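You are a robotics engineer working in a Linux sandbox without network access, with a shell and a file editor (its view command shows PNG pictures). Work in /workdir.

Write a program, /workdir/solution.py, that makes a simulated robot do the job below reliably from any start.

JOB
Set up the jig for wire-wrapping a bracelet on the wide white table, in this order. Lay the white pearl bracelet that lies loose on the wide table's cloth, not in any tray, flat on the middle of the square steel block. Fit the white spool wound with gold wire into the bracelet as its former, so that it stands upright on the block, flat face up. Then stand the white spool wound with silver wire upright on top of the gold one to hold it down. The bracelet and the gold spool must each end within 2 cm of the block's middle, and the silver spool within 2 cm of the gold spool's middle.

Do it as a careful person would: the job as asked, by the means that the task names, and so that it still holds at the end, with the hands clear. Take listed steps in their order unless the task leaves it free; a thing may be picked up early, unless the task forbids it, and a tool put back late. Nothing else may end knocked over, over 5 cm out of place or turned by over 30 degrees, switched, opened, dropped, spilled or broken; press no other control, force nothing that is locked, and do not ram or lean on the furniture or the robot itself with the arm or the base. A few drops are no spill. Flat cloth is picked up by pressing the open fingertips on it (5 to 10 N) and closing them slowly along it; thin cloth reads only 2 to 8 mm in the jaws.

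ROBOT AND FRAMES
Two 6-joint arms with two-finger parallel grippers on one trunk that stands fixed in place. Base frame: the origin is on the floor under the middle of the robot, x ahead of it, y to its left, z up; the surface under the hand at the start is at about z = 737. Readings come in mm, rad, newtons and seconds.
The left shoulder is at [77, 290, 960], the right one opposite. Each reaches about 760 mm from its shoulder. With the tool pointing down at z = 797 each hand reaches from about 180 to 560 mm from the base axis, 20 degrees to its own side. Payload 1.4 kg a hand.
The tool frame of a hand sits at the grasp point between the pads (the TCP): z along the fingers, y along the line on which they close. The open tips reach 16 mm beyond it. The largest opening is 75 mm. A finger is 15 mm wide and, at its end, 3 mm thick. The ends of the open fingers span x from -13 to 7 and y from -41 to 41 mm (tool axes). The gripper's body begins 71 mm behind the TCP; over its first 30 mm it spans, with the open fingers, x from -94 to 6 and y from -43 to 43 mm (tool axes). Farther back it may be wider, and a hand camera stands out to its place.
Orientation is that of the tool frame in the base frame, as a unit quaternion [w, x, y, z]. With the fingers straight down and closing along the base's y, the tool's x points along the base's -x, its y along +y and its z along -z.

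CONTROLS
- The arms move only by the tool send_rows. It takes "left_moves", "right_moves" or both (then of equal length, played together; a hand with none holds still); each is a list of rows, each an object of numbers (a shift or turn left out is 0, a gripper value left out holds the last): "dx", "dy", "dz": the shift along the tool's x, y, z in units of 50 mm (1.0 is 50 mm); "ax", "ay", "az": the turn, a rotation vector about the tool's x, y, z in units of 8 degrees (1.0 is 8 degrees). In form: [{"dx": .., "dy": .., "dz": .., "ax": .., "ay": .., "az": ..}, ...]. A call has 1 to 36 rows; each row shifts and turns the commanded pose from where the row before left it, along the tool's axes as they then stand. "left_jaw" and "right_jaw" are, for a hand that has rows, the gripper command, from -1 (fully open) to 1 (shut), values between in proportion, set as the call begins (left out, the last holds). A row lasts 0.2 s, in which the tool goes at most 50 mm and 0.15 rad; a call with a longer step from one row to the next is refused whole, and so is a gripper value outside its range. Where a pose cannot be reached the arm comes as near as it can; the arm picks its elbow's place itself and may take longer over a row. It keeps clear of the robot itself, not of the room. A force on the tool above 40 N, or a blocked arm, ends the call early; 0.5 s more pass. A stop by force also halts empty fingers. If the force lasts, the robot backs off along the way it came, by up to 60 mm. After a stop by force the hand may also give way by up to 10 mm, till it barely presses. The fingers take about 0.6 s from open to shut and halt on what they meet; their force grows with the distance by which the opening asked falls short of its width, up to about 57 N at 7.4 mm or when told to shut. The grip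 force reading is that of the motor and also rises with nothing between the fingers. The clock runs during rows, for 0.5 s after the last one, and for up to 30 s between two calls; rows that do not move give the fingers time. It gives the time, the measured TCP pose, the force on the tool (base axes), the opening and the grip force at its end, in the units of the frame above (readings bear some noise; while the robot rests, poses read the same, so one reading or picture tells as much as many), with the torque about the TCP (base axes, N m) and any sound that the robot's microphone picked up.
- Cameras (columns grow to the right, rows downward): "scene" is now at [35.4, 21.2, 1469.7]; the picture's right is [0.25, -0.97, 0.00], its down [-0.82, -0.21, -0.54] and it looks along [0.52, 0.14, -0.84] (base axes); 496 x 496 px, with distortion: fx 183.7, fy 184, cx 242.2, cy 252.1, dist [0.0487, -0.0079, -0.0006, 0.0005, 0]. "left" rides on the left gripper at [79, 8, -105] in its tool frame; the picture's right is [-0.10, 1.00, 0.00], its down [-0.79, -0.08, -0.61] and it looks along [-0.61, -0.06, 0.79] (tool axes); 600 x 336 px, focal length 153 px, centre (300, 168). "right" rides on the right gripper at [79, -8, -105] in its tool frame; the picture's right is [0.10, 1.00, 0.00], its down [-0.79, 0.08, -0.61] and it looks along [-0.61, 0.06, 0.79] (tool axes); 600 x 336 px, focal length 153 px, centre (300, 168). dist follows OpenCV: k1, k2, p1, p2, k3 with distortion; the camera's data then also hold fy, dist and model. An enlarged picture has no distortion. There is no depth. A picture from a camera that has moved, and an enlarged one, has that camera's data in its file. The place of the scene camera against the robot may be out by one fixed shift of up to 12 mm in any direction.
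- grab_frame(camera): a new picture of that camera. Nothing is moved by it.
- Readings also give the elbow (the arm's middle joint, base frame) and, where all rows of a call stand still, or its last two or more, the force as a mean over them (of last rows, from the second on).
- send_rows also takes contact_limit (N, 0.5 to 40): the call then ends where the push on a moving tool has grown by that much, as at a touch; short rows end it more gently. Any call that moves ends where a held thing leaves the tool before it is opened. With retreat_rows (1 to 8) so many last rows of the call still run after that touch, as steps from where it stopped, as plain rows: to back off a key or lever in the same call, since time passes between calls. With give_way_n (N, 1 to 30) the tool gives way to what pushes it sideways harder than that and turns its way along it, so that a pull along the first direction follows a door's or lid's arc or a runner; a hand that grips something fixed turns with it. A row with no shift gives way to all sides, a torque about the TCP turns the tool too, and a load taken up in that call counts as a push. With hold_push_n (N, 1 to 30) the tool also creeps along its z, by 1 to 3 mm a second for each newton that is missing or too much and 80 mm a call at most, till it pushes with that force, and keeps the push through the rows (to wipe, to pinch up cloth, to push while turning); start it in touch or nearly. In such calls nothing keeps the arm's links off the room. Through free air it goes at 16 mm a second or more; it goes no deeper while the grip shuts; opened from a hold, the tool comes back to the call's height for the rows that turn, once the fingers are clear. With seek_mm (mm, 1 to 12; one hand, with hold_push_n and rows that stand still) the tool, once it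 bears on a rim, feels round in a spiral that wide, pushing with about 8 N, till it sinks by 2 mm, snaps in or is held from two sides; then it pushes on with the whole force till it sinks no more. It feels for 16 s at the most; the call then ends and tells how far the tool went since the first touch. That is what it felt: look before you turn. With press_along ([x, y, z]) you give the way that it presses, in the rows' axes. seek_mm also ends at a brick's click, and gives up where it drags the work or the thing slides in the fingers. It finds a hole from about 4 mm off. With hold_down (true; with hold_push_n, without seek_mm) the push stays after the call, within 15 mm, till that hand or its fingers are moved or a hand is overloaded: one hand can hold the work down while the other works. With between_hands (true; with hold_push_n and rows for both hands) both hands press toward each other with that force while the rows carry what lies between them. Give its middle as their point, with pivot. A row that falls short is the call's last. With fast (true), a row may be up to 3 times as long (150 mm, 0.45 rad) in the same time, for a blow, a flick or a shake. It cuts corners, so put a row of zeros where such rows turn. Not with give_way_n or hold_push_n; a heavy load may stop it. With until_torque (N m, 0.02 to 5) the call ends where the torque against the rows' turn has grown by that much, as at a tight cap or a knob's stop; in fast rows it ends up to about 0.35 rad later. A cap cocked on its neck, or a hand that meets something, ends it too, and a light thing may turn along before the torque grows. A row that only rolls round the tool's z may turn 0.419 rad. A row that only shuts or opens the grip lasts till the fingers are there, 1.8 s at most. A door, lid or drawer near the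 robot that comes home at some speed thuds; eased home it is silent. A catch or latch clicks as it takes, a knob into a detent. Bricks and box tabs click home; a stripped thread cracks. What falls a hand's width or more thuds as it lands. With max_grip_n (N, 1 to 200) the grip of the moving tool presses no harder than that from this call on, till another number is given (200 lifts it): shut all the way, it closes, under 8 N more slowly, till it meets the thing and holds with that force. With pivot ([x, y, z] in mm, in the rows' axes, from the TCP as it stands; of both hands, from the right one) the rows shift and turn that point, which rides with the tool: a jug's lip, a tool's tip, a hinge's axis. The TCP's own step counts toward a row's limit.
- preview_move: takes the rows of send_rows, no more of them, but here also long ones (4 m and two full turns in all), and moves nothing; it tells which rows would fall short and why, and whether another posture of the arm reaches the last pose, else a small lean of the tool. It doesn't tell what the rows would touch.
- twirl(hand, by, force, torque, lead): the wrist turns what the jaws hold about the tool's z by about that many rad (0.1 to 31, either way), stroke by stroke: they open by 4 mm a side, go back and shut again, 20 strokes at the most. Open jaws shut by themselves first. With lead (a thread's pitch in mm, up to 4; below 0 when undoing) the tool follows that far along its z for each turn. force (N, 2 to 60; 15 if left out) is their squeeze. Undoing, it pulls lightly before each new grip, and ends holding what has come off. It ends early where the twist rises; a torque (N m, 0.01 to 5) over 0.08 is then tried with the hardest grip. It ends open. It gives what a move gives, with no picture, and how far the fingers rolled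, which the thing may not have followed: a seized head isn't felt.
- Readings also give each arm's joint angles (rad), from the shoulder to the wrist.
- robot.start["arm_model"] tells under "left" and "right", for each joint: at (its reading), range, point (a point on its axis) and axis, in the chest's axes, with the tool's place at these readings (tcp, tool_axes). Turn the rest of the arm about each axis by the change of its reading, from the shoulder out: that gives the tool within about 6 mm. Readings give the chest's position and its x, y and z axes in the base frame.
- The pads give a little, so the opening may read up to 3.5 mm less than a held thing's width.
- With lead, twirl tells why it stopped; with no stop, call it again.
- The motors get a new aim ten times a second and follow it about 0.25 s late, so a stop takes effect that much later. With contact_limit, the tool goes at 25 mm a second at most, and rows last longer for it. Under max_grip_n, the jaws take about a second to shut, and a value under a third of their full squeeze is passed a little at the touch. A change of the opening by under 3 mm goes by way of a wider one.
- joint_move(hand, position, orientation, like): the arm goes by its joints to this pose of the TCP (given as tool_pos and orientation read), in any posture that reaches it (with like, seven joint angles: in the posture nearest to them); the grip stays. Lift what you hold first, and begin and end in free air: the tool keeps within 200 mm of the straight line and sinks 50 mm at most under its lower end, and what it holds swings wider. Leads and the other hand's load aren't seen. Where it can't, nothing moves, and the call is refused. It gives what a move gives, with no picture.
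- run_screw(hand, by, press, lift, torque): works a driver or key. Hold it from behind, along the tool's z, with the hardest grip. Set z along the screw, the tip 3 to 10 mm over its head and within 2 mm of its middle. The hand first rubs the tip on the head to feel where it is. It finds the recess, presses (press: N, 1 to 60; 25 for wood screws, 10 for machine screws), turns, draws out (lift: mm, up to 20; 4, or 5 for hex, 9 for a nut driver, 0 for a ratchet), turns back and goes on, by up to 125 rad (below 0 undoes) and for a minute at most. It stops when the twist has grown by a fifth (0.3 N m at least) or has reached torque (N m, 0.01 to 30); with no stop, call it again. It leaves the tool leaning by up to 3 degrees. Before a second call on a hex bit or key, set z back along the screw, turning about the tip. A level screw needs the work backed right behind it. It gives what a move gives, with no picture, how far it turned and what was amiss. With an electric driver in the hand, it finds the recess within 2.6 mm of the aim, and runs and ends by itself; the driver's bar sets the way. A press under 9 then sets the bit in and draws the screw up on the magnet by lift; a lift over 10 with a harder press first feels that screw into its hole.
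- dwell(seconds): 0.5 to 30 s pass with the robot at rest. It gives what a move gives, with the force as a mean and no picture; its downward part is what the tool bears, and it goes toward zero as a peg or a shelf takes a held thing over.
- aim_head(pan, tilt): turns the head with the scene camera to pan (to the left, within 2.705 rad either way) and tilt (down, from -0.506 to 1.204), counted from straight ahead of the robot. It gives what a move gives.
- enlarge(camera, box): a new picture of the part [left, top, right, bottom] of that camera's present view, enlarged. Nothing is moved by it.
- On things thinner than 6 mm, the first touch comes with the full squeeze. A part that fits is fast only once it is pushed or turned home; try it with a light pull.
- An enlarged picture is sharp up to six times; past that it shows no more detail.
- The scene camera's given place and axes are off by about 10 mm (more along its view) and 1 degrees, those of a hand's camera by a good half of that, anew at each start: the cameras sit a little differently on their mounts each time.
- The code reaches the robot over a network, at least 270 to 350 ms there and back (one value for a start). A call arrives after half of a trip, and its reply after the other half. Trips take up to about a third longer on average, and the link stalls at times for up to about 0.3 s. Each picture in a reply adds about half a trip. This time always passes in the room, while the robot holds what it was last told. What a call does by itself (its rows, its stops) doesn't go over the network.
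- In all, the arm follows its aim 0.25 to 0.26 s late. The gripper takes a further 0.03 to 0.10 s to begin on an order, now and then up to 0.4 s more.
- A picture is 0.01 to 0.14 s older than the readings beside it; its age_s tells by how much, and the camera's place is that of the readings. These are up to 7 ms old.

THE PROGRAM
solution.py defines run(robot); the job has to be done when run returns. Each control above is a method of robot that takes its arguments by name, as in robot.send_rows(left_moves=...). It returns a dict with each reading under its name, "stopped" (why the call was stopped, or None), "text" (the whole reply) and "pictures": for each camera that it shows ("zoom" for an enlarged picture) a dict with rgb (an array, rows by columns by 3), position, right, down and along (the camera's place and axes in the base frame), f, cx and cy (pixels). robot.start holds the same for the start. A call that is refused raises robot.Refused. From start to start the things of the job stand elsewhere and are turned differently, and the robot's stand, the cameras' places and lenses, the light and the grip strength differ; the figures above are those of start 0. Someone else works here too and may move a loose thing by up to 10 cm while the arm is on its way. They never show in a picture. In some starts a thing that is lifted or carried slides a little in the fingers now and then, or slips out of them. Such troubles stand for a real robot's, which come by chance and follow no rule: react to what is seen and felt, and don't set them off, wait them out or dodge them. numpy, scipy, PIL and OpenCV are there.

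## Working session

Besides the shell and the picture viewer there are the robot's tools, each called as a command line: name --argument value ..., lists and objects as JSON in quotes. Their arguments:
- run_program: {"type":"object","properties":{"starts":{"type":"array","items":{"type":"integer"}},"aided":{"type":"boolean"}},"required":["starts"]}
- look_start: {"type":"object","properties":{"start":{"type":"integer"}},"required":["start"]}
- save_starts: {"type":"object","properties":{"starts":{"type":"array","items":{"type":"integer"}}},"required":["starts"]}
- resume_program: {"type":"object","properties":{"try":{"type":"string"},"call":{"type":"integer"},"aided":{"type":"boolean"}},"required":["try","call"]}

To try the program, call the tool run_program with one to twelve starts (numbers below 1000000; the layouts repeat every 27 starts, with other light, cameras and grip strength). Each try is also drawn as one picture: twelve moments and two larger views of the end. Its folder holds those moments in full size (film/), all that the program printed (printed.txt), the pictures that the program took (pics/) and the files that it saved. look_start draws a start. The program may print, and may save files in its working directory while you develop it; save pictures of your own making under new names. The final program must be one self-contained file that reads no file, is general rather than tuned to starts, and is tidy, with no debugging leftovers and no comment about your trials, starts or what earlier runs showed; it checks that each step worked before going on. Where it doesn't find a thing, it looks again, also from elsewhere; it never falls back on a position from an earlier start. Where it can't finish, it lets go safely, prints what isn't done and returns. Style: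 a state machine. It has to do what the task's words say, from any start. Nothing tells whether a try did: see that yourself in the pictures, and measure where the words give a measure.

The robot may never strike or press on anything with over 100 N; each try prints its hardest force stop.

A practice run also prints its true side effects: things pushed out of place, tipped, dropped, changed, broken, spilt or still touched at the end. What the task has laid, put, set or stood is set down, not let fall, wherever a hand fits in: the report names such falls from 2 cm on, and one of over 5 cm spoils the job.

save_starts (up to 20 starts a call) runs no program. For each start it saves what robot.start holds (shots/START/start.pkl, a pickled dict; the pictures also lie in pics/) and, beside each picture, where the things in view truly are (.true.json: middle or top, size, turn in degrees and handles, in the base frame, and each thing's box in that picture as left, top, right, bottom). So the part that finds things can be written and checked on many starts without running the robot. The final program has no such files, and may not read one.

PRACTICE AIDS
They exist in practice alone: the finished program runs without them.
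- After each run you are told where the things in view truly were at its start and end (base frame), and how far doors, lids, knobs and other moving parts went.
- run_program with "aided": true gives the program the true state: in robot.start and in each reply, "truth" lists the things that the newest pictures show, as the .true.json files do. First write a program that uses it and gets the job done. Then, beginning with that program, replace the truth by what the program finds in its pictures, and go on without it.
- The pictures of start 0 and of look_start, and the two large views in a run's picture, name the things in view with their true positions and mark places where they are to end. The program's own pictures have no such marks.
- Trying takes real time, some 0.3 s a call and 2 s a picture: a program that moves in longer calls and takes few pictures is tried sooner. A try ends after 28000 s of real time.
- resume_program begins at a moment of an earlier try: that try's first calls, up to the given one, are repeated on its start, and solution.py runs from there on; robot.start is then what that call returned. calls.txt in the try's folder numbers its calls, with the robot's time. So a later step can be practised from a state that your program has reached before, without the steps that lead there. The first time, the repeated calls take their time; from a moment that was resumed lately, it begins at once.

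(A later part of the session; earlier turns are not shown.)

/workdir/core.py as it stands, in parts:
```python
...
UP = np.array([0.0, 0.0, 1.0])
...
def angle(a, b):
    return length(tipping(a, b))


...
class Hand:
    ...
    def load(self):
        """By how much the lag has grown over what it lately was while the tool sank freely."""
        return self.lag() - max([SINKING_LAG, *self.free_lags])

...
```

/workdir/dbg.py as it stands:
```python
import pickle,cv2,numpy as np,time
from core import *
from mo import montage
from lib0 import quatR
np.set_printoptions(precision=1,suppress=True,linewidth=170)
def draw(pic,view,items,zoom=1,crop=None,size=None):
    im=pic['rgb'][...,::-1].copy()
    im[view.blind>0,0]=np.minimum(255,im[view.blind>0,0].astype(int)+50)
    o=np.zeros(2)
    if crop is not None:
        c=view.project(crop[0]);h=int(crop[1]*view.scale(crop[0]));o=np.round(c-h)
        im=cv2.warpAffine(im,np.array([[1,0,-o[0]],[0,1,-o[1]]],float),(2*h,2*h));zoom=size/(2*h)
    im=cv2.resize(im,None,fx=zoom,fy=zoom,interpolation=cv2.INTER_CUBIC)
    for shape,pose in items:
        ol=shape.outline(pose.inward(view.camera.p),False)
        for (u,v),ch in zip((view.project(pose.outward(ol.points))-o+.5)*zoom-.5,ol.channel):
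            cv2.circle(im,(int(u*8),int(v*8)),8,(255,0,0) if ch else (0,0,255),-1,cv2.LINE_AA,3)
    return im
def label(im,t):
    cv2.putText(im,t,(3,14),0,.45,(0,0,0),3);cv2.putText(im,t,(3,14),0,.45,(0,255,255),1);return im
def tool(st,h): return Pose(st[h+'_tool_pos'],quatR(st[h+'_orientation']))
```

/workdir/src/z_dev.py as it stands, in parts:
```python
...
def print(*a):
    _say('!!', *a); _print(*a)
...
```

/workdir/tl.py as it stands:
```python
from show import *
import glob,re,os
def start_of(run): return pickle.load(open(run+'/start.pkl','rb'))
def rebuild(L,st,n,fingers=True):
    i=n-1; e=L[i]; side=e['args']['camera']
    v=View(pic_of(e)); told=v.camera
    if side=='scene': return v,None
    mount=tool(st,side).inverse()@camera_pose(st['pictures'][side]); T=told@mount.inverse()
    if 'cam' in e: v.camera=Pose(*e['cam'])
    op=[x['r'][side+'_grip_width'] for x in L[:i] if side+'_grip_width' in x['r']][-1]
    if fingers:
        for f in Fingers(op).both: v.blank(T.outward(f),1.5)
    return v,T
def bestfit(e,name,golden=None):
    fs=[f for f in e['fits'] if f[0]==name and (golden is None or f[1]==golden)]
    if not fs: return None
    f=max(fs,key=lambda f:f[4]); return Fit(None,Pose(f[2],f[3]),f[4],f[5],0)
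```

run_program --starts '[39,41,42,43,44,45,46,47,48,49,50,67]'

```text
start 39: the program ran to its end; ended at 694 s after 404 calls; force stops 0; side effects: wire spool tipped; picture: runs/027_start39/film.png
truly, at the start (base frame, mm): pearl bracelet middle [573.0, -140.0, 749.0], turned -165.0 degrees; steel bench block middle [474.0, 27.0, 755.0], turned 30.0 degrees; wire spool middle [631.0, 14.0, 758.0], turned -49.0 degrees; wire spool middle [470.0, 159.0, 758.0], turned 8.0 degrees; resin bottle cap middle [557.0, -635.0, 806.0], turned -17.0 degrees; small resin bottle middle [557.0, -635.0, 770.0], turned -17.0 degrees; necklace cord middle [511.0, -706.0, 746.0]; silicone mat middle [550.0, -360.0, 746.0], turned -1.0 degrees; gingham napkin middle [550.0, -360.0, 745.0], its own corners [[424.0, -507.0, 745.0], [669.0, -513.0, 745.0], [676.0, -213.0, 745.0], [431.0, -207.0, 745.0]], 100% lying open; ultraviolet torch middle [614.0, -687.0, 790.0], turned 48.0 degrees; silicone mat middle [560.0, 361.0, 746.0], turned 7.0 degrees; lemon napkin middle [560.0, 361.0, 745.0], its own corners [[434.0, 214.0, 745.0], [679.0, 208.0, 745.0], [686.0, 508.0, 745.0], [441.0, 514.0, 745.0]], 100% lying open
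truly, at the end (base frame, mm): pearl bracelet middle [477.0, 25.0, 769.0], turned -143.0 degrees; steel bench block middle [474.0, 27.0, 755.0], turned 30.0 degrees; wire spool middle [540.0, 38.0, 772.0], turned -15.0 degrees; wire spool middle [470.0, 159.0, 758.0], turned 8.0 degrees; silicone mat middle [550.0, -360.0, 746.0], turned -1.0 degrees; gingham napkin middle [550.0, -360.0, 745.0], its own corners [[424.0, -507.0, 745.0], [669.0, -513.0, 745.0], [676.0, -213.0, 745.0], [431.0, -207.0, 745.0]], 100% lying open; silicone mat middle [560.0, 361.0, 746.0], turned 7.0 degrees; lemon napkin middle [560.0, 361.0, 745.0], its own corners [[434.0, 214.0, 745.0], [679.0, 208.0, 745.0], [686.0, 508.0, 745.0], [441.0, 514.0, 745.0]], 100% lying open; resin bottle cap middle [557.0, -635.0, 806.0], turned -17.0 degrees; small resin bottle middle [557.0, -635.0, 770.0], turned -17.0 degrees; necklace cord middle [511.0, -706.0, 746.0]
carry: the left arm stopped: stopped in row 6 (left hand): the held thing left the tool; the commanded pose is now the measured one
survey: the gold spool is not to be found
survey: the gold spool is not to be found
survey: the gold spool is not to be found
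survey: the gold spool is not to be found
survey: the gold spool is not to be found
survey: the gold spool is not to be found
survey: the gold spool is not to be found
survey: the gold spool is not to be found
survey: the gold spool is not to be found
survey: the gold spool is not to be found
survey: the gold spool is not to be found
survey: the gold spool is not to be found
survey: the gold spool is not to be found
survey: the gold spool is not to be found
survey: the gold spool is not to be found
Not done: placing the gold spool, the silver spool.

start 41: the program ran to its end; ended at 249 s after 197 calls; force stops 0; side effects: none; picture: runs/027_start41/film.png
truly, at the start (base frame, mm): pearl bracelet middle [582.0, -204.0, 749.0], turned 12.0 degrees; steel bench block middle [495.0, -63.0, 755.0], turned 61.0 degrees; wire spool middle [541.0, 63.0, 758.0], turned 139.0 degrees; wire spool middle [302.0, 96.0, 758.0], turned -111.0 degrees; silicone mat middle [450.0, -410.0, 746.0], turned -1.0 degrees; gingham napkin middle [450.0, -410.0, 745.0], its own corners [[324.0, -557.0, 745.0], [569.0, -563.0, 745.0], [576.0, -263.0, 745.0], [331.0, -257.0, 745.0]], 100% lying open; resin bottle cap middle [457.0, -685.0, 806.0], turned -17.0 degrees; small resin bottle middle [457.0, -685.0, 770.0], turned -17.0 degrees; necklace cord middle [411.0, -756.0, 746.0]; ultraviolet torch button middle [514.0, -737.0, 838.0], slid to -0.0 (shut 0.0, open 2.0); silicone mat middle [460.0, 311.0, 746.0], turned 7.0 degrees; lemon napkin middle [460.0, 311.0, 745.0], its own corners [[334.0, 164.0, 745.0], [579.0, 158.0, 745.0], [586.0, 458.0, 745.0], [341.0, 464.0, 745.0]], 100% lying open; ultraviolet torch middle [514.0, -737.0, 790.0], turned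 48.0 degrees; stirring stick middle [631.0, -501.0, 746.0], turned 13.0 degrees
truly, at the end (base frame, mm): pearl bracelet middle [491.0, -57.0, 769.0], turned 21.0 degrees; steel bench block middle [495.0, -63.0, 755.0], turned 61.0 degrees; wire spool middle [491.0, -57.0, 778.0], turned 123.0 degrees; wire spool middle [489.0, -57.0, 804.0], turned -135.0 degrees; silicone mat middle [450.0, -410.0, 746.0], turned -1.0 degrees; gingham napkin middle [450.0, -410.0, 745.0], its own corners [[324.0, -557.0, 745.0], [569.0, -563.0, 745.0], [576.0, -263.0, 745.0], [331.0, -257.0, 745.0]], 100% lying open; silicone mat middle [460.0, 311.0, 746.0], turned 7.0 degrees; lemon napkin middle [460.0, 311.0, 745.0], its own corners [[334.0, 164.0, 745.0], [579.0, 158.0, 745.0], [586.0, 458.0, 745.0], [341.0, 464.0, 745.0]], 100% lying open; ultraviolet torch button middle [513.0, 642.0, 838.0], slid to -0.0 (shut 0.0, open 2.0); resin bottle cap middle [457.0, -685.0, 806.0], turned -17.0 degrees; resin bottle cap middle [572.0, 603.0, 806.0], turned 39.0 degrees; ultraviolet torch middle [513.0, 642.0, 790.0], turned 61.0 degrees; small resin bottle middle [457.0, -685.0, 770.0], turned -17.0 degrees; small resin bottle middle [572.0, 603.0, 770.0], turned 39.0 degrees; stirring stick middle [631.0, -501.0, 746.0], turned 13.0 degrees; stirring stick middle [647.0, -498.0, 746.0], turned 13.0 degrees
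truly, parts that move: ultraviolet torch button slides from 0 (shut) to 2 (open) mm: -0 at the start, -0 to -0 on the way, -0 at the end
descend: the silver spool is no longer where it was seen
The jig is set up.

start 42: the program ran to its end; ended at 276 s after 208 calls; force stops 0; side effects: none; picture: runs/027_start42/film.png
truly, at the start (base frame, mm): pearl bracelet middle [416.0, -150.0, 749.0], turned -133.0 degrees; steel bench block middle [589.0, -6.0, 755.0], turned 162.0 degrees; wire spool middle [512.0, 145.0, 758.0], turned -16.0 degrees; wire spool middle [318.0, 49.0, 758.0], turned -24.0 degrees; silicone mat middle [450.0, -360.0, 746.0], turned -1.0 degrees; gingham napkin middle [450.0, -360.0, 745.0], its own corners [[324.0, -507.0, 745.0], [569.0, -513.0, 745.0], [576.0, -213.0, 745.0], [331.0, -207.0, 745.0]], 100% lying open; silicone mat middle [460.0, 361.0, 746.0], turned 7.0 degrees; lemon napkin middle [460.0, 361.0, 745.0], its own corners [[334.0, 214.0, 745.0], [579.0, 208.0, 745.0], [586.0, 508.0, 745.0], [341.0, 514.0, 745.0]], 100% lying open
truly, at the end (base frame, mm): pearl bracelet middle [585.0, -3.0, 769.0], turned -121.0 degrees; steel bench block middle [589.0, -6.0, 755.0], turned 162.0 degrees; wire spool middle [584.0, -3.0, 778.0], turned -46.0 degrees; wire spool middle [587.0, -3.0, 804.0], turned -10.0 degrees; silicone mat middle [460.0, 361.0, 746.0], turned 7.0 degrees; lemon napkin middle [460.0, 361.0, 745.0], its own corners [[334.0, 214.0, 745.0], [579.0, 208.0, 745.0], [586.0, 508.0, 745.0], [341.0, 514.0, 745.0]], 100% lying open; silicone mat middle [450.0, -360.0, 746.0], turned -1.0 degrees; gingham napkin middle [450.0, -360.0, 745.0], its own corners [[324.0, -507.0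, 745.0], [569.0, -513.0, 745.0], [576.0, -213.0, 745.0], [331.0, -207.0, 745.0]], 100% lying open; resin bottle cap middle [457.0, -635.0, 806.0], turned -17.0 degrees; small resin bottle middle [457.0, -635.0, 770.0], turned -17.0 degrees; ultraviolet torch button middle [514.0, -687.0, 838.0], slid to -0.0 (shut 0.0, open 2.0); ultraviolet torch button middle [513.0, 692.0, 838.0], slid to -0.0 (shut 0.0, open 2.0); resin bottle cap middle [572.0, 653.0, 806.0], turned 39.0 degrees; stirring stick middle [631.0, -451.0, 746.0], turned 13.0 degrees; ultraviolet torch middle [514.0, -687.0, 790.0], turned 48.0 degrees; ultraviolet torch middle [513.0, 692.0, 790.0], turned 61.0 degrees
truly, parts that move: ultraviolet torch button slides from 0 (shut) to 2 (open) mm: -0 at the start, -0 to -0 on the way, -0 at the end
descend: the gold spool is no longer where it was seen
The jig is set up.

start 43: the program ran to its end; ended at 304 s after 241 calls; force stops 0; side effects: none; picture: runs/027_start43/film.png
truly, at the start (base frame, mm): pearl bracelet middle [561.0, -133.0, 749.0], turned 80.0 degrees; steel bench block middle [393.0, -52.0, 755.0], turned 27.0 degrees; wire spool middle [519.0, 6.0, 758.0], turned 118.0 degrees; wire spool middle [500.0, 161.0, 758.0], turned 57.0 degrees; resin bottle cap middle [507.0, -635.0, 806.0], turned -17.0 degrees; small resin bottle middle [507.0, -635.0, 770.0], turned -17.0 degrees; necklace cord middle [461.0, -706.0, 746.0]; silicone mat middle [500.0, -360.0, 746.0], turned -1.0 degrees; gingham napkin middle [500.0, -360.0, 745.0], its own corners [[374.0, -507.0, 745.0], [619.0, -513.0, 745.0], [626.0, -213.0, 745.0], [381.0, -207.0, 745.0]], 100% lying open; ultraviolet torch middle [564.0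, -687.0, 790.0], turned 48.0 degrees; silicone mat middle [510.0, 361.0, 746.0], turned 7.0 degrees; lemon napkin middle [510.0, 361.0, 745.0], its own corners [[384.0, 214.0, 745.0], [629.0, 208.0, 745.0], [636.0, 508.0, 745.0], [391.0, 514.0, 745.0]], 100% lying open; clear tub middle [690.0, -611.0, 770.0], turned 0.0 degrees; stirring stick middle [681.0, -451.0, 746.0], turned 13.0 degrees; stirring stick middle [697.0, -448.0, 746.0], turned 13.0 degrees; tissue pompom middle [672.0, -807.0, 862.0], turned -20.0 degrees
truly, at the end (base frame, mm): pearl bracelet middle [393.0, -49.0, 769.0], turned 103.0 degrees; steel bench block middle [393.0, -52.0, 755.0], turned 27.0 degrees; wire spool middle [393.0, -49.0, 778.0], turned 88.0 degrees; wire spool middle [394.0, -50.0, 804.0], turned 29.0 degrees; silicone mat middle [500.0, -360.0, 746.0], turned -1.0 degrees; gingham napkin middle [500.0, -360.0, 745.0], its own corners [[374.0, -507.0, 745.0], [619.0, -513.0, 745.0], [626.0, -213.0, 745.0], [381.0, -207.0, 745.0]], 100% lying open; silicone mat middle [510.0, 361.0, 746.0], turned 7.0 degrees; lemon napkin middle [510.0, 361.0, 745.0], its own corners [[384.0, 214.0, 745.0], [629.0, 208.0, 745.0], [636.0, 508.0, 745.0], [391.0, 514.0, 745.0]], 100% lying open; resin bottle cap middle [507.0, -635.0, 806.0], turned -17.0 degrees; small resin bottle middle [507.0, -635.0, 770.0], turned -17.0 degrees; ultraviolet torch button middle [563.0, 692.0, 838.0], slid to -0.0 (shut 0.0, open 2.0); necklace cord middle [461.0, -706.0, 746.0]; ultraviolet torch middle [564.0, -687.0, 790.0], turned 48.0 degrees; ultraviolet torch middle [563.0, 692.0, 790.0], turned 61.0 degrees; resin bottle cap middle [622.0, 653.0, 806.0], turned 39.0 degrees; stirring stick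 middle [681.0, -451.0, 746.0], turned 13.0 degrees
truly, parts that move: ultraviolet torch button slides from 0 (shut) to 2 (open) mm: -0 at the start, -0 to -0 on the way, -0 at the end
descend: the gold spool is no longer where it was seen
lift: the left arm stopped: stopped in row 5 (left hand): the held thing left the tool; the commanded pose is now the measured one
The jig is set up.

start 44: the program ran to its end; ended at 362 s after 281 calls; force stops 0; side effects: none; picture: runs/027_start44/film.png
truly, at the start (base frame, mm): pearl bracelet middle [407.0, -144.0, 749.0], turned -1.0 degrees; steel bench block middle [612.0, -81.0, 755.0], turned -131.0 degrees; wire spool middle [596.0, 42.0, 758.0], turned 79.0 degrees; wire spool middle [466.0, 62.0, 758.0], turned -151.0 degrees; silicone mat middle [510.0, 311.0, 746.0], turned 7.0 degrees; lemon napkin middle [510.0, 311.0, 745.0], its own corners [[384.0, 164.0, 745.0], [629.0, 158.0, 745.0], [636.0, 458.0, 745.0], [391.0, 464.0, 745.0]], 100% lying open; silicone mat middle [500.0, -410.0, 746.0], turned -1.0 degrees; gingham napkin middle [500.0, -410.0, 745.0], its own corners [[374.0, -557.0, 745.0], [619.0, -563.0, 745.0], [626.0, -263.0, 745.0], [381.0, -257.0, 745.0]], 100% lying open
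truly, at the end (base frame, mm): pearl bracelet middle [611.0, -80.0, 769.0], turned -4.0 degrees; steel bench block middle [612.0, -81.0, 755.0], turned -131.0 degrees; wire spool middle [611.0, -81.0, 778.0], turned 41.0 degrees; wire spool middle [611.0, -81.0, 804.0], turned -177.0 degrees; silicone mat middle [500.0, -410.0, 746.0], turned -1.0 degrees; gingham napkin middle [500.0, -410.0, 745.0], its own corners [[374.0, -557.0, 745.0], [619.0, -563.0, 745.0], [626.0, -263.0, 745.0], [381.0, -257.0, 745.0]], 100% lying open; silicone mat middle [510.0, 311.0, 746.0], turned 7.0 degrees; lemon napkin middle [510.0, 311.0, 745.0], its own corners [[384.0, 164.0, 745.0], [629.0, 158.0, 745.0], [636.0, 458.0, 745.0], [391.0, 464.0, 745.0]], 100% lying open; ultraviolet torch button middle [563.0, 642.0, 838.0], slid to -0.0 (shut 0.0, open 2.0); resin bottle cap middle [507.0, -685.0, 806.0], turned -17.0 degrees; ultraviolet torch middle [563.0, 642.0, 790.0], turned 61.0 degrees; small resin bottle middle [507.0, -685.0, 770.0], turned -17.0 degrees; resin bottle cap middle [622.0, 603.0, 806.0], turned 39.0 degrees; small resin bottle middle [622.0, 603.0, 770.0], turned 39.0 degrees; stirring stick middle [681.0, -501.0, 746.0], turned 13.0 degrees
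truly, parts that move: ultraviolet torch button slides from 0 (shut) to 2 (open) mm: -0 at the start, -0 to -0 on the way, -0 at the end; jet lighter trigger slides from 0 (shut) to 2 (open) mm: -0 at the start, -0 to -0 on the way, -0 at the end
carry: the right arm stopped: stopped in row 7 (right hand): the held thing left the tool; the commanded pose is now the measured one
The jig is set up.

start 45: the program ran to its end; ended at 317 s after 232 calls; force stops 0; side effects: none; picture: runs/027_start45/film.png
truly, at the start (base frame, mm): pearl bracelet middle [601.0, -153.0, 749.0], turned 160.0 degrees; steel bench block middle [469.0, -54.0, 755.0], turned 44.0 degrees; wire spool middle [628.0, 32.0, 758.0], turned 128.0 degrees; wire spool middle [490.0, 100.0, 758.0], turned -27.0 degrees; silicone mat middle [510.0, 361.0, 746.0], turned 7.0 degrees; lemon napkin middle [510.0, 361.0, 745.0], its own corners [[384.0, 214.0, 745.0], [629.0, 208.0, 745.0], [636.0, 508.0, 745.0], [391.0, 514.0, 745.0]], 100% lying open; silicone mat middle [500.0, -360.0, 746.0], turned -1.0 degrees; gingham napkin middle [500.0, -360.0, 745.0], its own corners [[374.0, -507.0, 745.0], [619.0, -513.0, 745.0], [626.0, -213.0, 745.0], [381.0, -207.0, 745.0]], 100% lying open
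truly, at the end (base frame, mm): pearl bracelet middle [471.0, -50.0, 769.0], turned 175.0 degrees; steel bench block middle [469.0, -54.0, 755.0], turned 44.0 degrees; wire spool middle [471.0, -50.0, 778.0], turned 103.0 degrees; wire spool middle [471.0, -51.0, 804.0], turned -42.0 degrees; silicone mat middle [500.0, -360.0, 746.0], turned -1.0 degrees; gingham napkin middle [500.0, -360.0, 745.0], its own corners [[374.0, -507.0, 745.0], [619.0, -513.0, 745.0], [626.0, -213.0, 745.0], [381.0, -207.0, 745.0]], 100% lying open; silicone mat middle [510.0, 361.0, 746.0], turned 7.0 degrees; lemon napkin middle [510.0, 361.0, 745.0], its own corners [[384.0, 214.0, 745.0], [629.0, 208.0, 745.0], [636.0, 508.0, 745.0], [391.0, 514.0, 745.0]], 100% lying open; resin bottle cap middle [507.0, -635.0, 806.0], turned -17.0 degrees; small resin bottle middle [507.0, -635.0, 770.0], turned -17.0 degrees; ultraviolet torch button middle [564.0, -687.0, 838.0], slid to -0.0 (shut 0.0, open 2.0); ultraviolet torch button middle [563.0, 692.0, 838.0], slid to -0.0 (shut 0.0, open 2.0); necklace cord middle [461.0, -706.0, 746.0]; ultraviolet torch middle [564.0, -687.0, 790.0], turned 48.0 degrees; ultraviolet torch middle [563.0, 692.0, 790.0], turned 61.0 degrees; resin bottle cap middle [622.0, 653.0, 806.0], turned 39.0 degrees
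truly, parts that move: ultraviolet torch button slides from 0 (shut) to 2 (open) mm: -0 at the start, -0 to -0 on the way, -0 at the end; jet lighter trigger slides from 0 (shut) to 2 (open) mm: -0 at the start, -0 to -0 on the way, -0 at the end
lift: the left arm stopped: stopped in row 6 (left hand): the held thing left the tool; the commanded pose is now the measured one
The jig is set up.

start 46: the program ran to its end; ended at 238 s after 190 calls; force stops 0; side effects: none; picture: runs/027_start46/film.png
truly, at the start (base frame, mm): pearl bracelet middle [561.0, -153.0, 749.0], turned 61.0 degrees; steel bench block middle [346.0, -18.0, 755.0], turned 3.0 degrees; wire spool middle [555.0, 11.0, 758.0], turned -30.0 degrees; wire spool middle [432.0, 154.0, 758.0], turned -110.0 degrees; resin bottle cap middle [457.0, -635.0, 806.0], turned -17.0 degrees; small resin bottle middle [457.0, -635.0, 770.0], turned -17.0 degrees; ultraviolet torch button middle [514.0, -687.0, 838.0], slid to -0.0 (shut 0.0, open 2.0); necklace cord middle [411.0, -706.0, 746.0]; silicone mat middle [450.0, -360.0, 746.0], turned -1.0 degrees; gingham napkin middle [450.0, -360.0, 745.0], its own corners [[324.0, -507.0, 745.0], [569.0, -513.0, 745.0], [576.0, -213.0, 745.0], [331.0, -207.0, 745.0]], 100% lying open; ultraviolet torch middle [514.0, -687.0, 790.0], turned 48.0 degrees; silicone mat middle [460.0, 361.0, 746.0], turned 7.0 degrees; lemon napkin middle [460.0, 361.0, 745.0], its own corners [[334.0, 214.0, 745.0], [579.0, 208.0, 745.0], [586.0, 508.0, 745.0], [341.0, 514.0, 745.0]], 100% lying open; stirring stick middle [631.0, -451.0, 746.0], turned 13.0 degrees; clear tub middle [640.0, -611.0, 770.0], turned 0.0 degrees; stirring stick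 middle [647.0, -448.0, 746.0], turned 13.0 degrees
truly, at the end (base frame, mm): pearl bracelet middle [345.0, -13.0, 769.0], turned 80.0 degrees; steel bench block middle [346.0, -18.0, 755.0], turned 3.0 degrees; wire spool middle [345.0, -12.0, 778.0], turned -54.0 degrees; wire spool middle [342.0, -11.0, 804.0], turned -137.0 degrees; silicone mat middle [450.0, -360.0, 746.0], turned -1.0 degrees; gingham napkin middle [450.0, -360.0, 745.0], its own corners [[324.0, -507.0, 745.0], [569.0, -513.0, 745.0], [576.0, -213.0, 745.0], [331.0, -207.0, 745.0]], 100% lying open; silicone mat middle [460.0, 361.0, 746.0], turned 7.0 degrees; lemon napkin middle [460.0, 361.0, 745.0], its own corners [[334.0, 214.0, 745.0], [579.0, 208.0, 745.0], [586.0, 508.0, 745.0], [341.0, 514.0, 745.0]], 100% lying open; resin bottle cap middle [457.0, -635.0, 806.0], turned -17.0 degrees; small resin bottle middle [457.0, -635.0, 770.0], turned -17.0 degrees; ultraviolet torch button middle [514.0, -687.0, 838.0], slid to -0.0 (shut 0.0, open 2.0); ultraviolet torch button middle [513.0, 692.0, 838.0], slid to -0.0 (shut 0.0, open 2.0); stirring stick middle [631.0, -451.0, 746.0], turned 13.0 degrees; resin bottle cap middle [572.0, 653.0, 806.0], turned 39.0 degrees; ultraviolet torch middle [514.0, -687.0, 790.0], turned 48.0 degrees; ultraviolet torch middle [513.0, 692.0, 790.0], turned 61.0 degrees
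truly, parts that move: ultraviolet torch button slides from 0 (shut) to 2 (open) mm: -0 at the start, -0 to -0 on the way, -0 at the end
The jig is set up.

start 47: the program ran to its end; ended at 263 s after 196 calls; force stops 0; side effects: none; picture: runs/027_start47/film.png
truly, at the start (base frame, mm): pearl bracelet middle [322.0, -35.0, 749.0], turned 74.0 degrees; steel bench block middle [572.0, 0.0, 755.0], turned -175.0 degrees; wire spool middle [496.0, 206.0, 758.0], turned 156.0 degrees; wire spool middle [361.0, 154.0, 758.0], turned -173.0 degrees; silicone mat middle [460.0, 411.0, 746.0], turned 7.0 degrees; lemon napkin middle [460.0, 411.0, 745.0], its own corners [[334.0, 264.0, 745.0], [579.0, 258.0, 745.0], [586.0, 558.0, 745.0], [341.0, 564.0, 745.0]], 100% lying open; silicone mat middle [450.0, -310.0, 746.0], turned -1.0 degrees; gingham napkin middle [450.0, -310.0, 745.0], its own corners [[324.0, -457.0, 745.0], [569.0, -463.0, 745.0], [576.0, -163.0, 745.0], [331.0, -157.0, 745.0]], 100% lying open; stirring stick middle [647.0, 213.0, 746.0], turned 25.0 degrees; stirring stick middle [662.0, 220.0, 746.0], turned 25.0 degrees
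truly, at the end (base frame, mm): pearl bracelet middle [573.0, 1.0, 769.0], turned 62.0 degrees; steel bench block middle [572.0, 0.0, 755.0], turned -175.0 degrees; wire spool middle [573.0, 1.0, 778.0], turned 134.0 degrees; wire spool middle [573.0, 1.0, 804.0], turned 161.0 degrees; silicone mat middle [460.0, 411.0, 746.0], turned 7.0 degrees; lemon napkin middle [460.0, 411.0, 745.0], its own corners [[334.0, 264.0, 745.0], [579.0, 258.0, 745.0], [586.0, 558.0, 745.0], [341.0, 564.0, 745.0]], 100% lying open; silicone mat middle [450.0, -310.0, 746.0], turned -1.0 degrees; gingham napkin middle [450.0, -310.0, 745.0], its own corners [[324.0, -457.0, 745.0], [569.0, -463.0, 745.0], [576.0, -163.0, 745.0], [331.0, -157.0, 745.0]], 100% lying open; resin bottle cap middle [457.0, -585.0, 806.0], turned -17.0 degrees; small resin bottle middle [457.0, -585.0, 770.0], turned -17.0 degrees; ultraviolet torch button middle [514.0, -637.0, 838.0], slid to -0.0 (shut 0.0, open 2.0); ultraviolet torch middle [514.0, -637.0, 790.0], turned 48.0 degrees; necklace cord middle [411.0, -656.0, 746.0]; stirring stick middle [631.0, -401.0, 746.0], turned 13.0 degrees; stirring stick middle [647.0, -398.0, 746.0], turned 13.0 degrees; ultraviolet torch button middle [513.0, 742.0, 838.0], slid to -0.0 (shut 0.0, open 2.0)
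truly, parts that move: ultraviolet torch button slides from 0 (shut) to 2 (open) mm: -0 at the start, -0 to -0 on the way, -0 at the end
The jig is set up.

start 48: the program ran to its end; ended at 270 s after 211 calls; force stops 0; side effects: none; picture: runs/027_start48/film.png
truly, at the start (base frame, mm): pearl bracelet middle [418.0, -163.0, 749.0], turned 12.0 degrees; steel bench block middle [574.0, -118.0, 755.0], turned -108.0 degrees; wire spool middle [533.0, 27.0, 758.0], turned 30.0 degrees; wire spool middle [427.0, -23.0, 758.0], turned -82.0 degrees; silicone mat middle [450.0, -410.0, 746.0], turned -1.0 degrees; gingham napkin middle [450.0, -410.0, 745.0], its own corners [[324.0, -557.0, 745.0], [569.0, -563.0, 745.0], [576.0, -263.0, 745.0], [331.0, -257.0, 745.0]], 100% lying open; silicone mat middle [460.0, 311.0, 746.0], turned 7.0 degrees; lemon napkin middle [460.0, 311.0, 745.0], its own corners [[334.0, 164.0, 745.0], [579.0, 158.0, 745.0], [586.0, 458.0, 745.0], [341.0, 464.0, 745.0]], 100% lying open; stirring stick middle [647.0, 113.0, 746.0], turned 25.0 degrees; stirring stick middle [662.0, 120.0, 746.0], turned 25.0 degrees
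truly, at the end (base frame, mm): pearl bracelet middle [567.0, -119.0, 769.0], turned 14.0 degrees; steel bench block middle [574.0, -118.0, 755.0], turned -108.0 degrees; wire spool middle [567.0, -119.0, 778.0], turned 0.0 degrees; wire spool middle [567.0, -119.0, 804.0], turned -113.0 degrees; silicone mat middle [450.0, -410.0, 746.0], turned -1.0 degrees; gingham napkin middle [450.0, -410.0, 745.0], its own corners [[324.0, -557.0, 745.0], [569.0, -563.0, 745.0], [576.0, -263.0, 745.0], [331.0, -257.0, 745.0]], 100% lying open; silicone mat middle [460.0, 311.0, 746.0], turned 7.0 degrees; lemon napkin middle [460.0, 311.0, 745.0], its own corners [[334.0, 164.0, 745.0], [579.0, 158.0, 745.0], [586.0, 458.0, 745.0], [341.0, 464.0, 745.0]], 100% lying open; ultraviolet torch button middle [513.0, 642.0, 838.0], slid to -0.0 (shut 0.0, open 2.0); resin bottle cap middle [457.0, -685.0, 806.0], turned -17.0 degrees; resin bottle cap middle [572.0, 603.0, 806.0], turned 39.0 degrees; ultraviolet torch middle [513.0, 642.0, 790.0], turned 61.0 degrees; small resin bottle middle [457.0, -685.0, 770.0], turned -17.0 degrees; small resin bottle middle [572.0, 603.0, 770.0], turned 39.0 degrees; stirring stick middle [631.0, -501.0, 746.0], turned 13.0 degrees; stirring stick middle [647.0, -498.0, 746.0], turned 13.0 degrees
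truly, parts that move: ultraviolet torch button slides from 0 (shut) to 2 (open) mm: -0 at the start, -0 to -0 on the way, -0 at the end
descend: the silver spool is no longer where it was seen
The jig is set up.

start 49: the program ran to its end; ended at 324 s after 259 calls; force stops 0; side effects: none; picture: runs/027_start49/film.png
truly, at the start (base frame, mm): pearl bracelet middle [469.0, -133.0, 749.0], turned 112.0 degrees; steel bench block middle [433.0, -10.0, 755.0], turned 72.0 degrees; wire spool middle [567.0, 23.0, 758.0], turned 81.0 degrees; wire spool middle [369.0, 119.0, 758.0], turned 55.0 degrees; resin bottle cap middle [457.0, -635.0, 806.0], turned -17.0 degrees; silicone mat middle [450.0, -360.0, 746.0], turned -1.0 degrees; gingham napkin middle [450.0, -360.0, 745.0], its own corners [[324.0, -507.0, 745.0], [569.0, -513.0, 745.0], [576.0, -213.0, 745.0], [331.0, -207.0, 745.0]], 100% lying open; small resin bottle middle [457.0, -635.0, 770.0], turned -17.0 degrees; silicone mat middle [460.0, 361.0, 746.0], turned 7.0 degrees; lemon napkin middle [460.0, 361.0, 745.0], its own corners [[334.0, 214.0, 745.0], [579.0, 208.0, 745.0], [586.0, 508.0, 745.0], [341.0, 514.0, 745.0]], 100% lying open; ultraviolet torch button middle [514.0, -687.0, 838.0], slid to -0.0 (shut 0.0, open 2.0); necklace cord middle [411.0, -706.0, 746.0]; ultraviolet torch middle [514.0, -687.0, 790.0], turned 48.0 degrees; stirring stick middle [647.0, 163.0, 746.0], turned 25.0 degrees; stirring stick middle [662.0, 170.0, 746.0], turned 25.0 degrees
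truly, at the end (base frame, mm): pearl bracelet middle [428.0, -10.0, 769.0], turned 118.0 degrees; steel bench block middle [433.0, -10.0, 755.0], turned 72.0 degrees; wire spool middle [429.0, -10.0, 778.0], turned 73.0 degrees; wire spool middle [430.0, -9.0, 804.0], turned 57.0 degrees; silicone mat middle [450.0, -360.0, 746.0], turned -1.0 degrees; gingham napkin middle [450.0, -360.0, 745.0], its own corners [[324.0, -507.0, 745.0], [569.0, -513.0, 745.0], [576.0, -213.0, 745.0], [331.0, -207.0, 745.0]], 100% lying open; silicone mat middle [460.0, 361.0, 746.0], turned 7.0 degrees; lemon napkin middle [460.0, 361.0, 745.0], its own corners [[334.0, 214.0, 745.0], [579.0, 208.0, 745.0], [586.0, 508.0, 745.0], [341.0, 514.0, 745.0]], 100% lying open; resin bottle cap middle [457.0, -635.0, 806.0], turned -17.0 degrees; small resin bottle middle [457.0, -635.0, 770.0], turned -17.0 degrees; ultraviolet torch button middle [514.0, -687.0, 838.0], slid to -0.0 (shut 0.0, open 2.0); ultraviolet torch button middle [513.0, 692.0, 838.0], slid to -0.0 (shut 0.0, open 2.0); stirring stick middle [631.0, -451.0, 746.0], turned 13.0 degrees; ultraviolet torch middle [514.0, -687.0, 790.0], turned 48.0 degrees; resin bottle cap middle [572.0, 653.0, 806.0], turned 39.0 degrees; necklace cord middle [411.0, -706.0, 746.0]
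truly, parts that move: ultraviolet torch button slides from 0 (shut) to 2 (open) mm: -0 at the start, -0 to -0 on the way, -0 at the end
descend: the silver spool is no longer where it was seen
The jig is set up.

start 50: the program ran to its end; ended at 357 s after 272 calls; force stops 0; side effects: none; picture: runs/027_start50/film.png
truly, at the start (base frame, mm): pearl bracelet middle [413.0, -103.0, 749.0], turned -178.0 degrees; steel bench block middle [565.0, -39.0, 755.0], turned -142.0 degrees; wire spool middle [624.0, 158.0, 758.0], turned 156.0 degrees; wire spool middle [431.0, 168.0, 758.0], turned -146.0 degrees; resin bottle cap middle [507.0, -585.0, 806.0], turned -17.0 degrees; small resin bottle middle [507.0, -585.0, 770.0], turned -17.0 degrees; silicone mat middle [510.0, 411.0, 746.0], turned 7.0 degrees; lemon napkin middle [510.0, 411.0, 745.0], its own corners [[384.0, 264.0, 745.0], [629.0, 258.0, 745.0], [636.0, 558.0, 745.0], [391.0, 564.0, 745.0]], 100% lying open; silicone mat middle [500.0, -310.0, 746.0], turned -1.0 degrees; gingham napkin middle [500.0, -310.0, 745.0], its own corners [[374.0, -457.0, 745.0], [619.0, -463.0, 745.0], [626.0, -163.0, 745.0], [381.0, -157.0, 745.0]], 100% lying open; necklace cord middle [461.0, -656.0, 746.0]; stirring stick middle [697.0, 213.0, 746.0], turned 25.0 degrees; ultraviolet torch middle [564.0, -637.0, 790.0], turned 48.0 degrees; stirring stick middle [712.0, 220.0, 746.0], turned 25.0 degrees
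truly, at the end (base frame, mm): pearl bracelet middle [562.0, -39.0, 769.0], turned 180.0 degrees; steel bench block middle [565.0, -39.0, 755.0], turned -142.0 degrees; wire spool middle [562.0, -38.0, 778.0], turned 133.0 degrees; wire spool middle [569.0, -33.0, 804.0], turned -168.0 degrees; silicone mat middle [510.0, 411.0, 746.0], turned 7.0 degrees; lemon napkin middle [510.0, 411.0, 745.0], its own corners [[384.0, 264.0, 745.0], [629.0, 258.0, 745.0], [636.0, 558.0, 745.0], [391.0, 564.0, 745.0]], 100% lying open; silicone mat middle [500.0, -310.0, 746.0], turned -1.0 degrees; gingham napkin middle [500.0, -310.0, 745.0], its own corners [[374.0, -457.0, 745.0], [619.0, -463.0, 745.0], [626.0, -163.0, 745.0], [381.0, -157.0, 745.0]], 100% lying open; resin bottle cap middle [507.0, -585.0, 806.0], turned -17.0 degrees; small resin bottle middle [507.0, -585.0, 770.0], turned -17.0 degrees; necklace cord middle [461.0, -656.0, 746.0]; ultraviolet torch middle [564.0, -637.0, 790.0], turned 48.0 degrees; stirring stick middle [681.0, -401.0, 746.0], turned 13.0 degrees; stirring stick middle [697.0, -398.0, 746.0], turned 13.0 degrees; ultraviolet torch button middle [563.0, 742.0, 838.0], slid to -0.0 (shut 0.0, open 2.0)
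truly, parts that move: ultraviolet torch button slides from 0 (shut) to 2 (open) mm: -0 at the start, -0 to -0 on the way, -0 at the end; jet lighter trigger slides from 0 (shut) to 2 (open) mm: -0 at the start, -0 to -0 on the way, -0 at the end
inspect: the bracelet is not as it should be
descend: the gold spool is no longer where it was seen
The jig is set up.

start 67: the program ran to its end; ended at 255 s after 199 calls; force stops 0; side effects: none; picture: runs/027_start67/film.png
truly, at the start (base frame, mm): pearl bracelet middle [427.0, -117.0, 749.0], turned -122.0 degrees; steel bench block middle [557.0, 28.0, 755.0], turned -100.0 degrees; wire spool middle [411.0, 146.0, 758.0], turned -171.0 degrees; wire spool middle [314.0, 60.0, 758.0], turned 57.0 degrees; silicone mat middle [450.0, -360.0, 746.0], turned -1.0 degrees; gingham napkin middle [450.0, -360.0, 745.0], its own corners [[324.0, -507.0, 745.0], [569.0, -513.0, 745.0], [576.0, -213.0, 745.0], [331.0, -207.0, 745.0]], 100% lying open; silicone mat middle [460.0, 361.0, 746.0], turned 7.0 degrees; lemon napkin middle [460.0, 361.0, 745.0], its own corners [[334.0, 214.0, 745.0], [579.0, 208.0, 745.0], [586.0, 508.0, 745.0], [341.0, 514.0, 745.0]], 100% lying open; stirring stick middle [647.0, 163.0, 746.0], turned 25.0 degrees; stirring stick middle [662.0, 170.0, 746.0], turned 25.0 degrees
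truly, at the end (base frame, mm): pearl bracelet middle [558.0, 30.0, 769.0], turned -115.0 degrees; steel bench block middle [557.0, 28.0, 755.0], turned -100.0 degrees; wire spool middle [557.0, 30.0, 778.0], turned 170.0 degrees; wire spool middle [558.0, 31.0, 804.0], turned 71.0 degrees; silicone mat middle [450.0, -360.0, 746.0], turned -1.0 degrees; gingham napkin middle [450.0, -360.0, 745.0], its own corners [[324.0, -507.0, 745.0], [569.0, -513.0, 745.0], [576.0, -213.0, 745.0], [331.0, -207.0, 745.0]], 100% lying open; silicone mat middle [460.0, 361.0, 746.0], turned 7.0 degrees; lemon napkin middle [460.0, 361.0, 745.0], its own corners [[334.0, 214.0, 745.0], [579.0, 208.0, 745.0], [586.0, 508.0, 745.0], [341.0, 514.0, 745.0]], 100% lying open; resin bottle cap middle [457.0, -635.0, 806.0], turned -17.0 degrees; small resin bottle middle [457.0, -635.0, 770.0], turned -17.0 degrees; ultraviolet torch button middle [514.0, -687.0, 838.0], slid to -0.0 (shut 0.0, open 2.0); stirring stick middle [631.0, -451.0, 746.0], turned 13.0 degrees; resin bottle cap middle [572.0, 653.0, 806.0], turned 39.0 degrees; ultraviolet torch middle [514.0, -687.0, 790.0], turned 48.0 degrees; ultraviolet torch middle [513.0, 692.0, 790.0], turned 61.0 degrees; necklace cord middle [411.0, -706.0, 746.0]
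truly, parts that move: ultraviolet torch button slides from 0 (shut) to 2 (open) mm: -0 at the start, -0 to -0 on the way, -0 at the end
The jig is set up.
```

```bash
cd /workdir; grep -B8 -A16 "^!! carry" runs/027_start39/trace.txt | cut -c1-230; python - <<'EOF'
from tl import *
L=load('runs/027_start39')
for e in L[100:165]:
    if e['call']=='enlarge':
        fs=sorted(e['fits'],key=lambda f:-f[4])[:3]
        print(e['n'],e['args']['camera'],len(e['fits']),[(f[0][:2],round(float(f[4]),2),round(float(f[5]),2),f[2].round().tolist(),round(np.degrees(angle(f[3][:,2],UP)))) for f in fs])
EOF
```

```text
== lift gold spool
   89 mv l t121.7 p [621.6   9.7 798.4] d [-8.   4.9 17.4] lag [ -5.6   4.4 -17.4] F [-1.4, 1.3, -2.6] w 54.7 16.9 span 493  
   90 mv l t123.3 p [622.5   9.7 820.8] d [ 0.9  0.  22.4] lag [ -4.7   4.4 -19. ] F [-0.9, 0.5, -3.2] w 54.7 16.3 span 497  
  held [17.7  0.6 21.5] lean [1.4 2.3] 91 Sp0.60/0.8 Sp0.60/0.8 Sp0.60/0.8 Sp0.60/0.8
== carry gold spool
   92 mv l t125.8 p [560.6  22.8 811. ] d [-62.3  13.9 -10.1] lag [ -2.8   5.3 -13. ] F [8.6, -4.2, -3.3] w 54.7 16.2 span 399  
   93 mv l t127.2 p [560.6  22.5 823.7] d [ 0.  -0.3 12.7] lag [ -2.8   5.  -14.6] F [1.4, 0.6, -2.6] w 54.7 16.2 span 401  
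   94 mv l t129.5 p [473.1  31.9 817.8] d [-87.5   9.4  -5.9] lag [0. 0. 0.] F [-2.5, 2.4, 0.2] w 35.4 0.1 span 318 stopped in row 6 (left hand): the held thing left the tool; the commanded pose is now the measured one 
!! carry: the left arm stopped: stopped in row 6 (left hand): the held thing left the tool; the commanded pose is now the measured one
== recover gold spool
   95 mv l t130.7 p [473.8  33.  818.3] d [0.7 1.1 0.5] lag [0.7 1.1 0.5] F [2.3, -1.8, -2.1] w 17.4 0.1 span 318  
   96 mv l t132.7 p [473.1  32.1 818. ] d [-0.7 -0.9 -0.3] lag [0.  0.2 0.2] F [-0.7, 1.9, -0.3] w 74.9 0.0 span 318  
   97 mv l t134.3 p [470.4  34.3 846.4] d [-2.7  2.2 28.4] lag [-2.7  2.4 -6.4] F [0.2, 0.1, -1.9] w 74.9 0.1 span 324  
   99 mv l t137.3 p [472.   34.2 859.5] d [ 1.2  0.9 13. ] lag [-1.1  2.3 -7. ] F [-0.2, 0.7, -2.0] w 74.9 0.1 span 328  
== revisit gold spool
   101 mv l t142.1 p [480.1  24.9 857.4] d [ 7.9 -8.7 -2.4] lag [1.2 0.6 4.6] F [-3.8, 3.5, 1.1] w 74.9 0.1 span 436  
  search steel block [474.9  12.3 747.6] lean [-1.6 -0.7] 102 Bl0.35/0.9 Bl0.56/0.9 Bl0.34/0.9 Bl0.43/0.8 mount [-0.5 -1.5  6.5]
== inspect gold spool
  REL brace [ 1.  -2.9  0.1] 1.5 steel ok 103 Br0.56 Bl0.55
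== survey gold spool
   104 mv l t144.9 p [478.8  26.5 870.4] d [-1.5  1.9 12.9] lag [-0.1  2.2 -4.6] F [-1.6, 1.2, -1.7] w 74.9 0.1 span 443  
   105 mv l t148.2 p [ 329.8  397.6 1001.8] d [-149.   371.1  131.4] lag [-0.3 -2.2  2. ] F [-5.3, -2.7, -2.6] w 74.9 0.1 span 482  
   112 mv r t157.1 p [ 304.1 -142.   926.6] d [-24.5 259.8 -68.3] lag [-0.9 -2.   1.6] F [0.4, -0.5, 1.5] w 25.7 0.1 span 333  
   114 mv r t160.0 p [ 328.  -401.6  997. ] d [  24.2 -259.6   70.2] lag [-2.1 -1.4 -2.8] F [-7.3, 2.6, -3.8] w 25.7 0.0 span 482  
   115 mv l t163.7 p [306.9 138.4 925.1] d [ -22.9 -259.2  -76.7] lag [ 1.9 -1.6  0.1] F [-0.4, 0.0, 1.0] w 74.9 0.0 span 333  
102 left 4 [('Bl', 0.56, 0.9, [475.0, 12.0, 748.0], 2), ('Bl', 0.43, 0.83, [467.0, 29.0, 761.0], 6), ('Bl', 0.35, 0.87, [468.0, 15.0, 752.0], 6)]
103 left 10 [('Br', 0.56, 1.0, [477.0, 11.0, 768.0], 3), ('Br', 0.55, 1.0, [477.0, 11.0, 768.0], 3), ('Br', 0.55, 1.0, [477.0, 11.0, 768.0], 3)]
108 scene 0 []
109 scene 0 []
110 scene 0 []
111 scene 157 [('Sp', 0.24, 1.0, [459.0, 174.0, 736.0], 0), ('Sp', 0.21, 1.0, [457.0, 36.0, 782.0], 47), ('Sp', 0.21, 1.0, [455.0, 37.0, 785.0], 46)]
113 right 20 [('Fa', 0.21, 1.0, [470.0, -231.0, 756.0], 3), ('Fa', 0.2, 1.0, [453.0, -232.0, 752.0], 2), ('Fa', 0.2, 1.0, [448.0, -231.0, 756.0], 3)]
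116 left 20 [('Fa', 0.2, 1.0, [264.0, 191.0, 777.0], 4), ('Fa', 0.2, 1.0, [488.0, 142.0, 744.0], 3), ('Fa', 0.19, 1.0, [489.0, 143.0, 744.0], 2)]
119 right 20 [('Fa', 0.2, 1.0, [580.0, -227.0, 740.0], 8), ('Fa', 0.16, 1.0, [512.0, -10.0, 747.0], 3), ('Fa', 0.15, 1.0, [612.0, -243.0, 748.0], 3)]
122 left 20 [('Sp', 0.81, 0.5, [479.0, 149.0, 741.0], 3), ('Fa', 0.16, 1.0, [601.0, 250.0, 732.0], 3), ('Fa', 0.16, 1.0, [600.0, 249.0, 733.0], 2)]
128 scene 0 []
129 scene 0 []
130 scene 0 []
131 scene 157 [('Sp', 0.24, 1.0, [459.0, 174.0, 736.0], 0), ('Sp', 0.21, 1.0, [459.0, 39.0, 771.0], 37), ('Sp', 0.2, 1.0, [460.0, 37.0, 779.0], 48)]
133 right 20 [('Fa', 0.21, 1.0, [469.0, -230.0, 757.0], 3), ('Fa', 0.19, 1.0, [446.0, -231.0, 757.0], 3), ('Fa', 0.19, 1.0, [452.0, -232.0, 752.0], 2)]
136 left 20 [('Sp', 0.2, 1.0, [500.0, 141.0, 728.0], 3), ('Fa', 0.19, 1.0, [489.0, 143.0, 744.0], 2), ('Fa', 0.19, 1.0, [488.0, 142.0, 745.0], 3)]
139 right 20 [('Fa', 0.21, 1.0, [580.0, -228.0, 741.0], 9), ('Fa', 0.18, 1.0, [512.0, -8.0, 745.0], 4), ('Fa', 0.15, 1.0, [614.0, -244.0, 747.0], 3)]
142 left 19 [('Sp', 0.8, 0.5, [478.0, 149.0, 741.0], 3), ('Sp', 0.17, 1.0, [555.0, 26.0, 754.0], 1), ('Fa', 0.17, 1.0, [601.0, 249.0, 732.0], 3)]
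148 scene 0 []
149 scene 0 []
150 scene 0 []
151 scene 157 [('Sp', 0.24, 1.0, [459.0, 174.0, 736.0], 0), ('Sp', 0.22, 1.0, [455.0, 37.0, 785.0], 46), ('Sp', 0.21, 1.0, [458.0, 36.0, 781.0], 48)]
153 right 20 [('Fa', 0.21, 1.0, [472.0, -231.0, 755.0], 3), ('Fa', 0.19, 1.0, [454.0, -232.0, 752.0], 3), ('Fa', 0.19, 1.0, [441.0, -5.0, 754.0], 2)]
156 left 20 [('Sp', 0.2, 1.0, [499.0, 141.0, 729.0], 3), ('Fa', 0.19, 1.0, [488.0, 142.0, 745.0], 2), ('Fa', 0.19, 1.0, [487.0, 142.0, 746.0], 3)]
159 right 20 [('Fa', 0.21, 1.0, [580.0, -228.0, 741.0], 9), ('Fa', 0.17, 1.0, [509.0, -13.0, 751.0], 4), ('Fa', 0.16, 1.0, [509.0, -15.0, 752.0], 3)]
162 left 19 [('Sp', 0.8, 0.5, [479.0, 149.0, 741.0], 3), ('Sp', 0.17, 1.0, [555.0, 25.0, 753.0], 2), ('Fa', 0.14, 0.9, [473.0, 31.0, 766.0], 1)]
```

```bash
cd /workdir && python show.py 027_start39 3 0.75 raw 98 100 102 103 111 122; python - <<'EOF'
from tl import *
L=load('runs/027_start39')
for n in (98,100):
    e=L[n-1]; fs=sorted(e['fits'],key=lambda f:-f[4])[:4]
    print(e['n'],e['args']['camera'],len(e['fits']),[(f[0][:2],round(float(f[4]),2),round(float(f[5]),2),f[2].round().tolist(),round(np.degrees(angle(f[3][:,2],UP)))) for f in fs])
EOF
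```

```text
98 left 56 [('Sp', 0.51, 0.39, [418.0, 69.0, 784.0], 7), ('Sp', 0.51, 0.39, [418.0, 69.0, 784.0], 7), ('Sp', 0.39, 0.49, [439.0, 44.0, 770.0], 35), ('Sp', 0.39, 0.48, [440.0, 41.0, 770.0], 36)]
100 left 64 [('Sp', 0.52, 0.28, [390.0, 103.0, 791.0], 3), ('Sp', 0.52, 0.28, [390.0, 103.0, 791.0], 3), ('Sp', 0.5, 0.18, [392.0, 97.0, 795.0], 40), ('Sp', 0.48, 0.25, [387.0, 101.0, 791.0], 1)]
```

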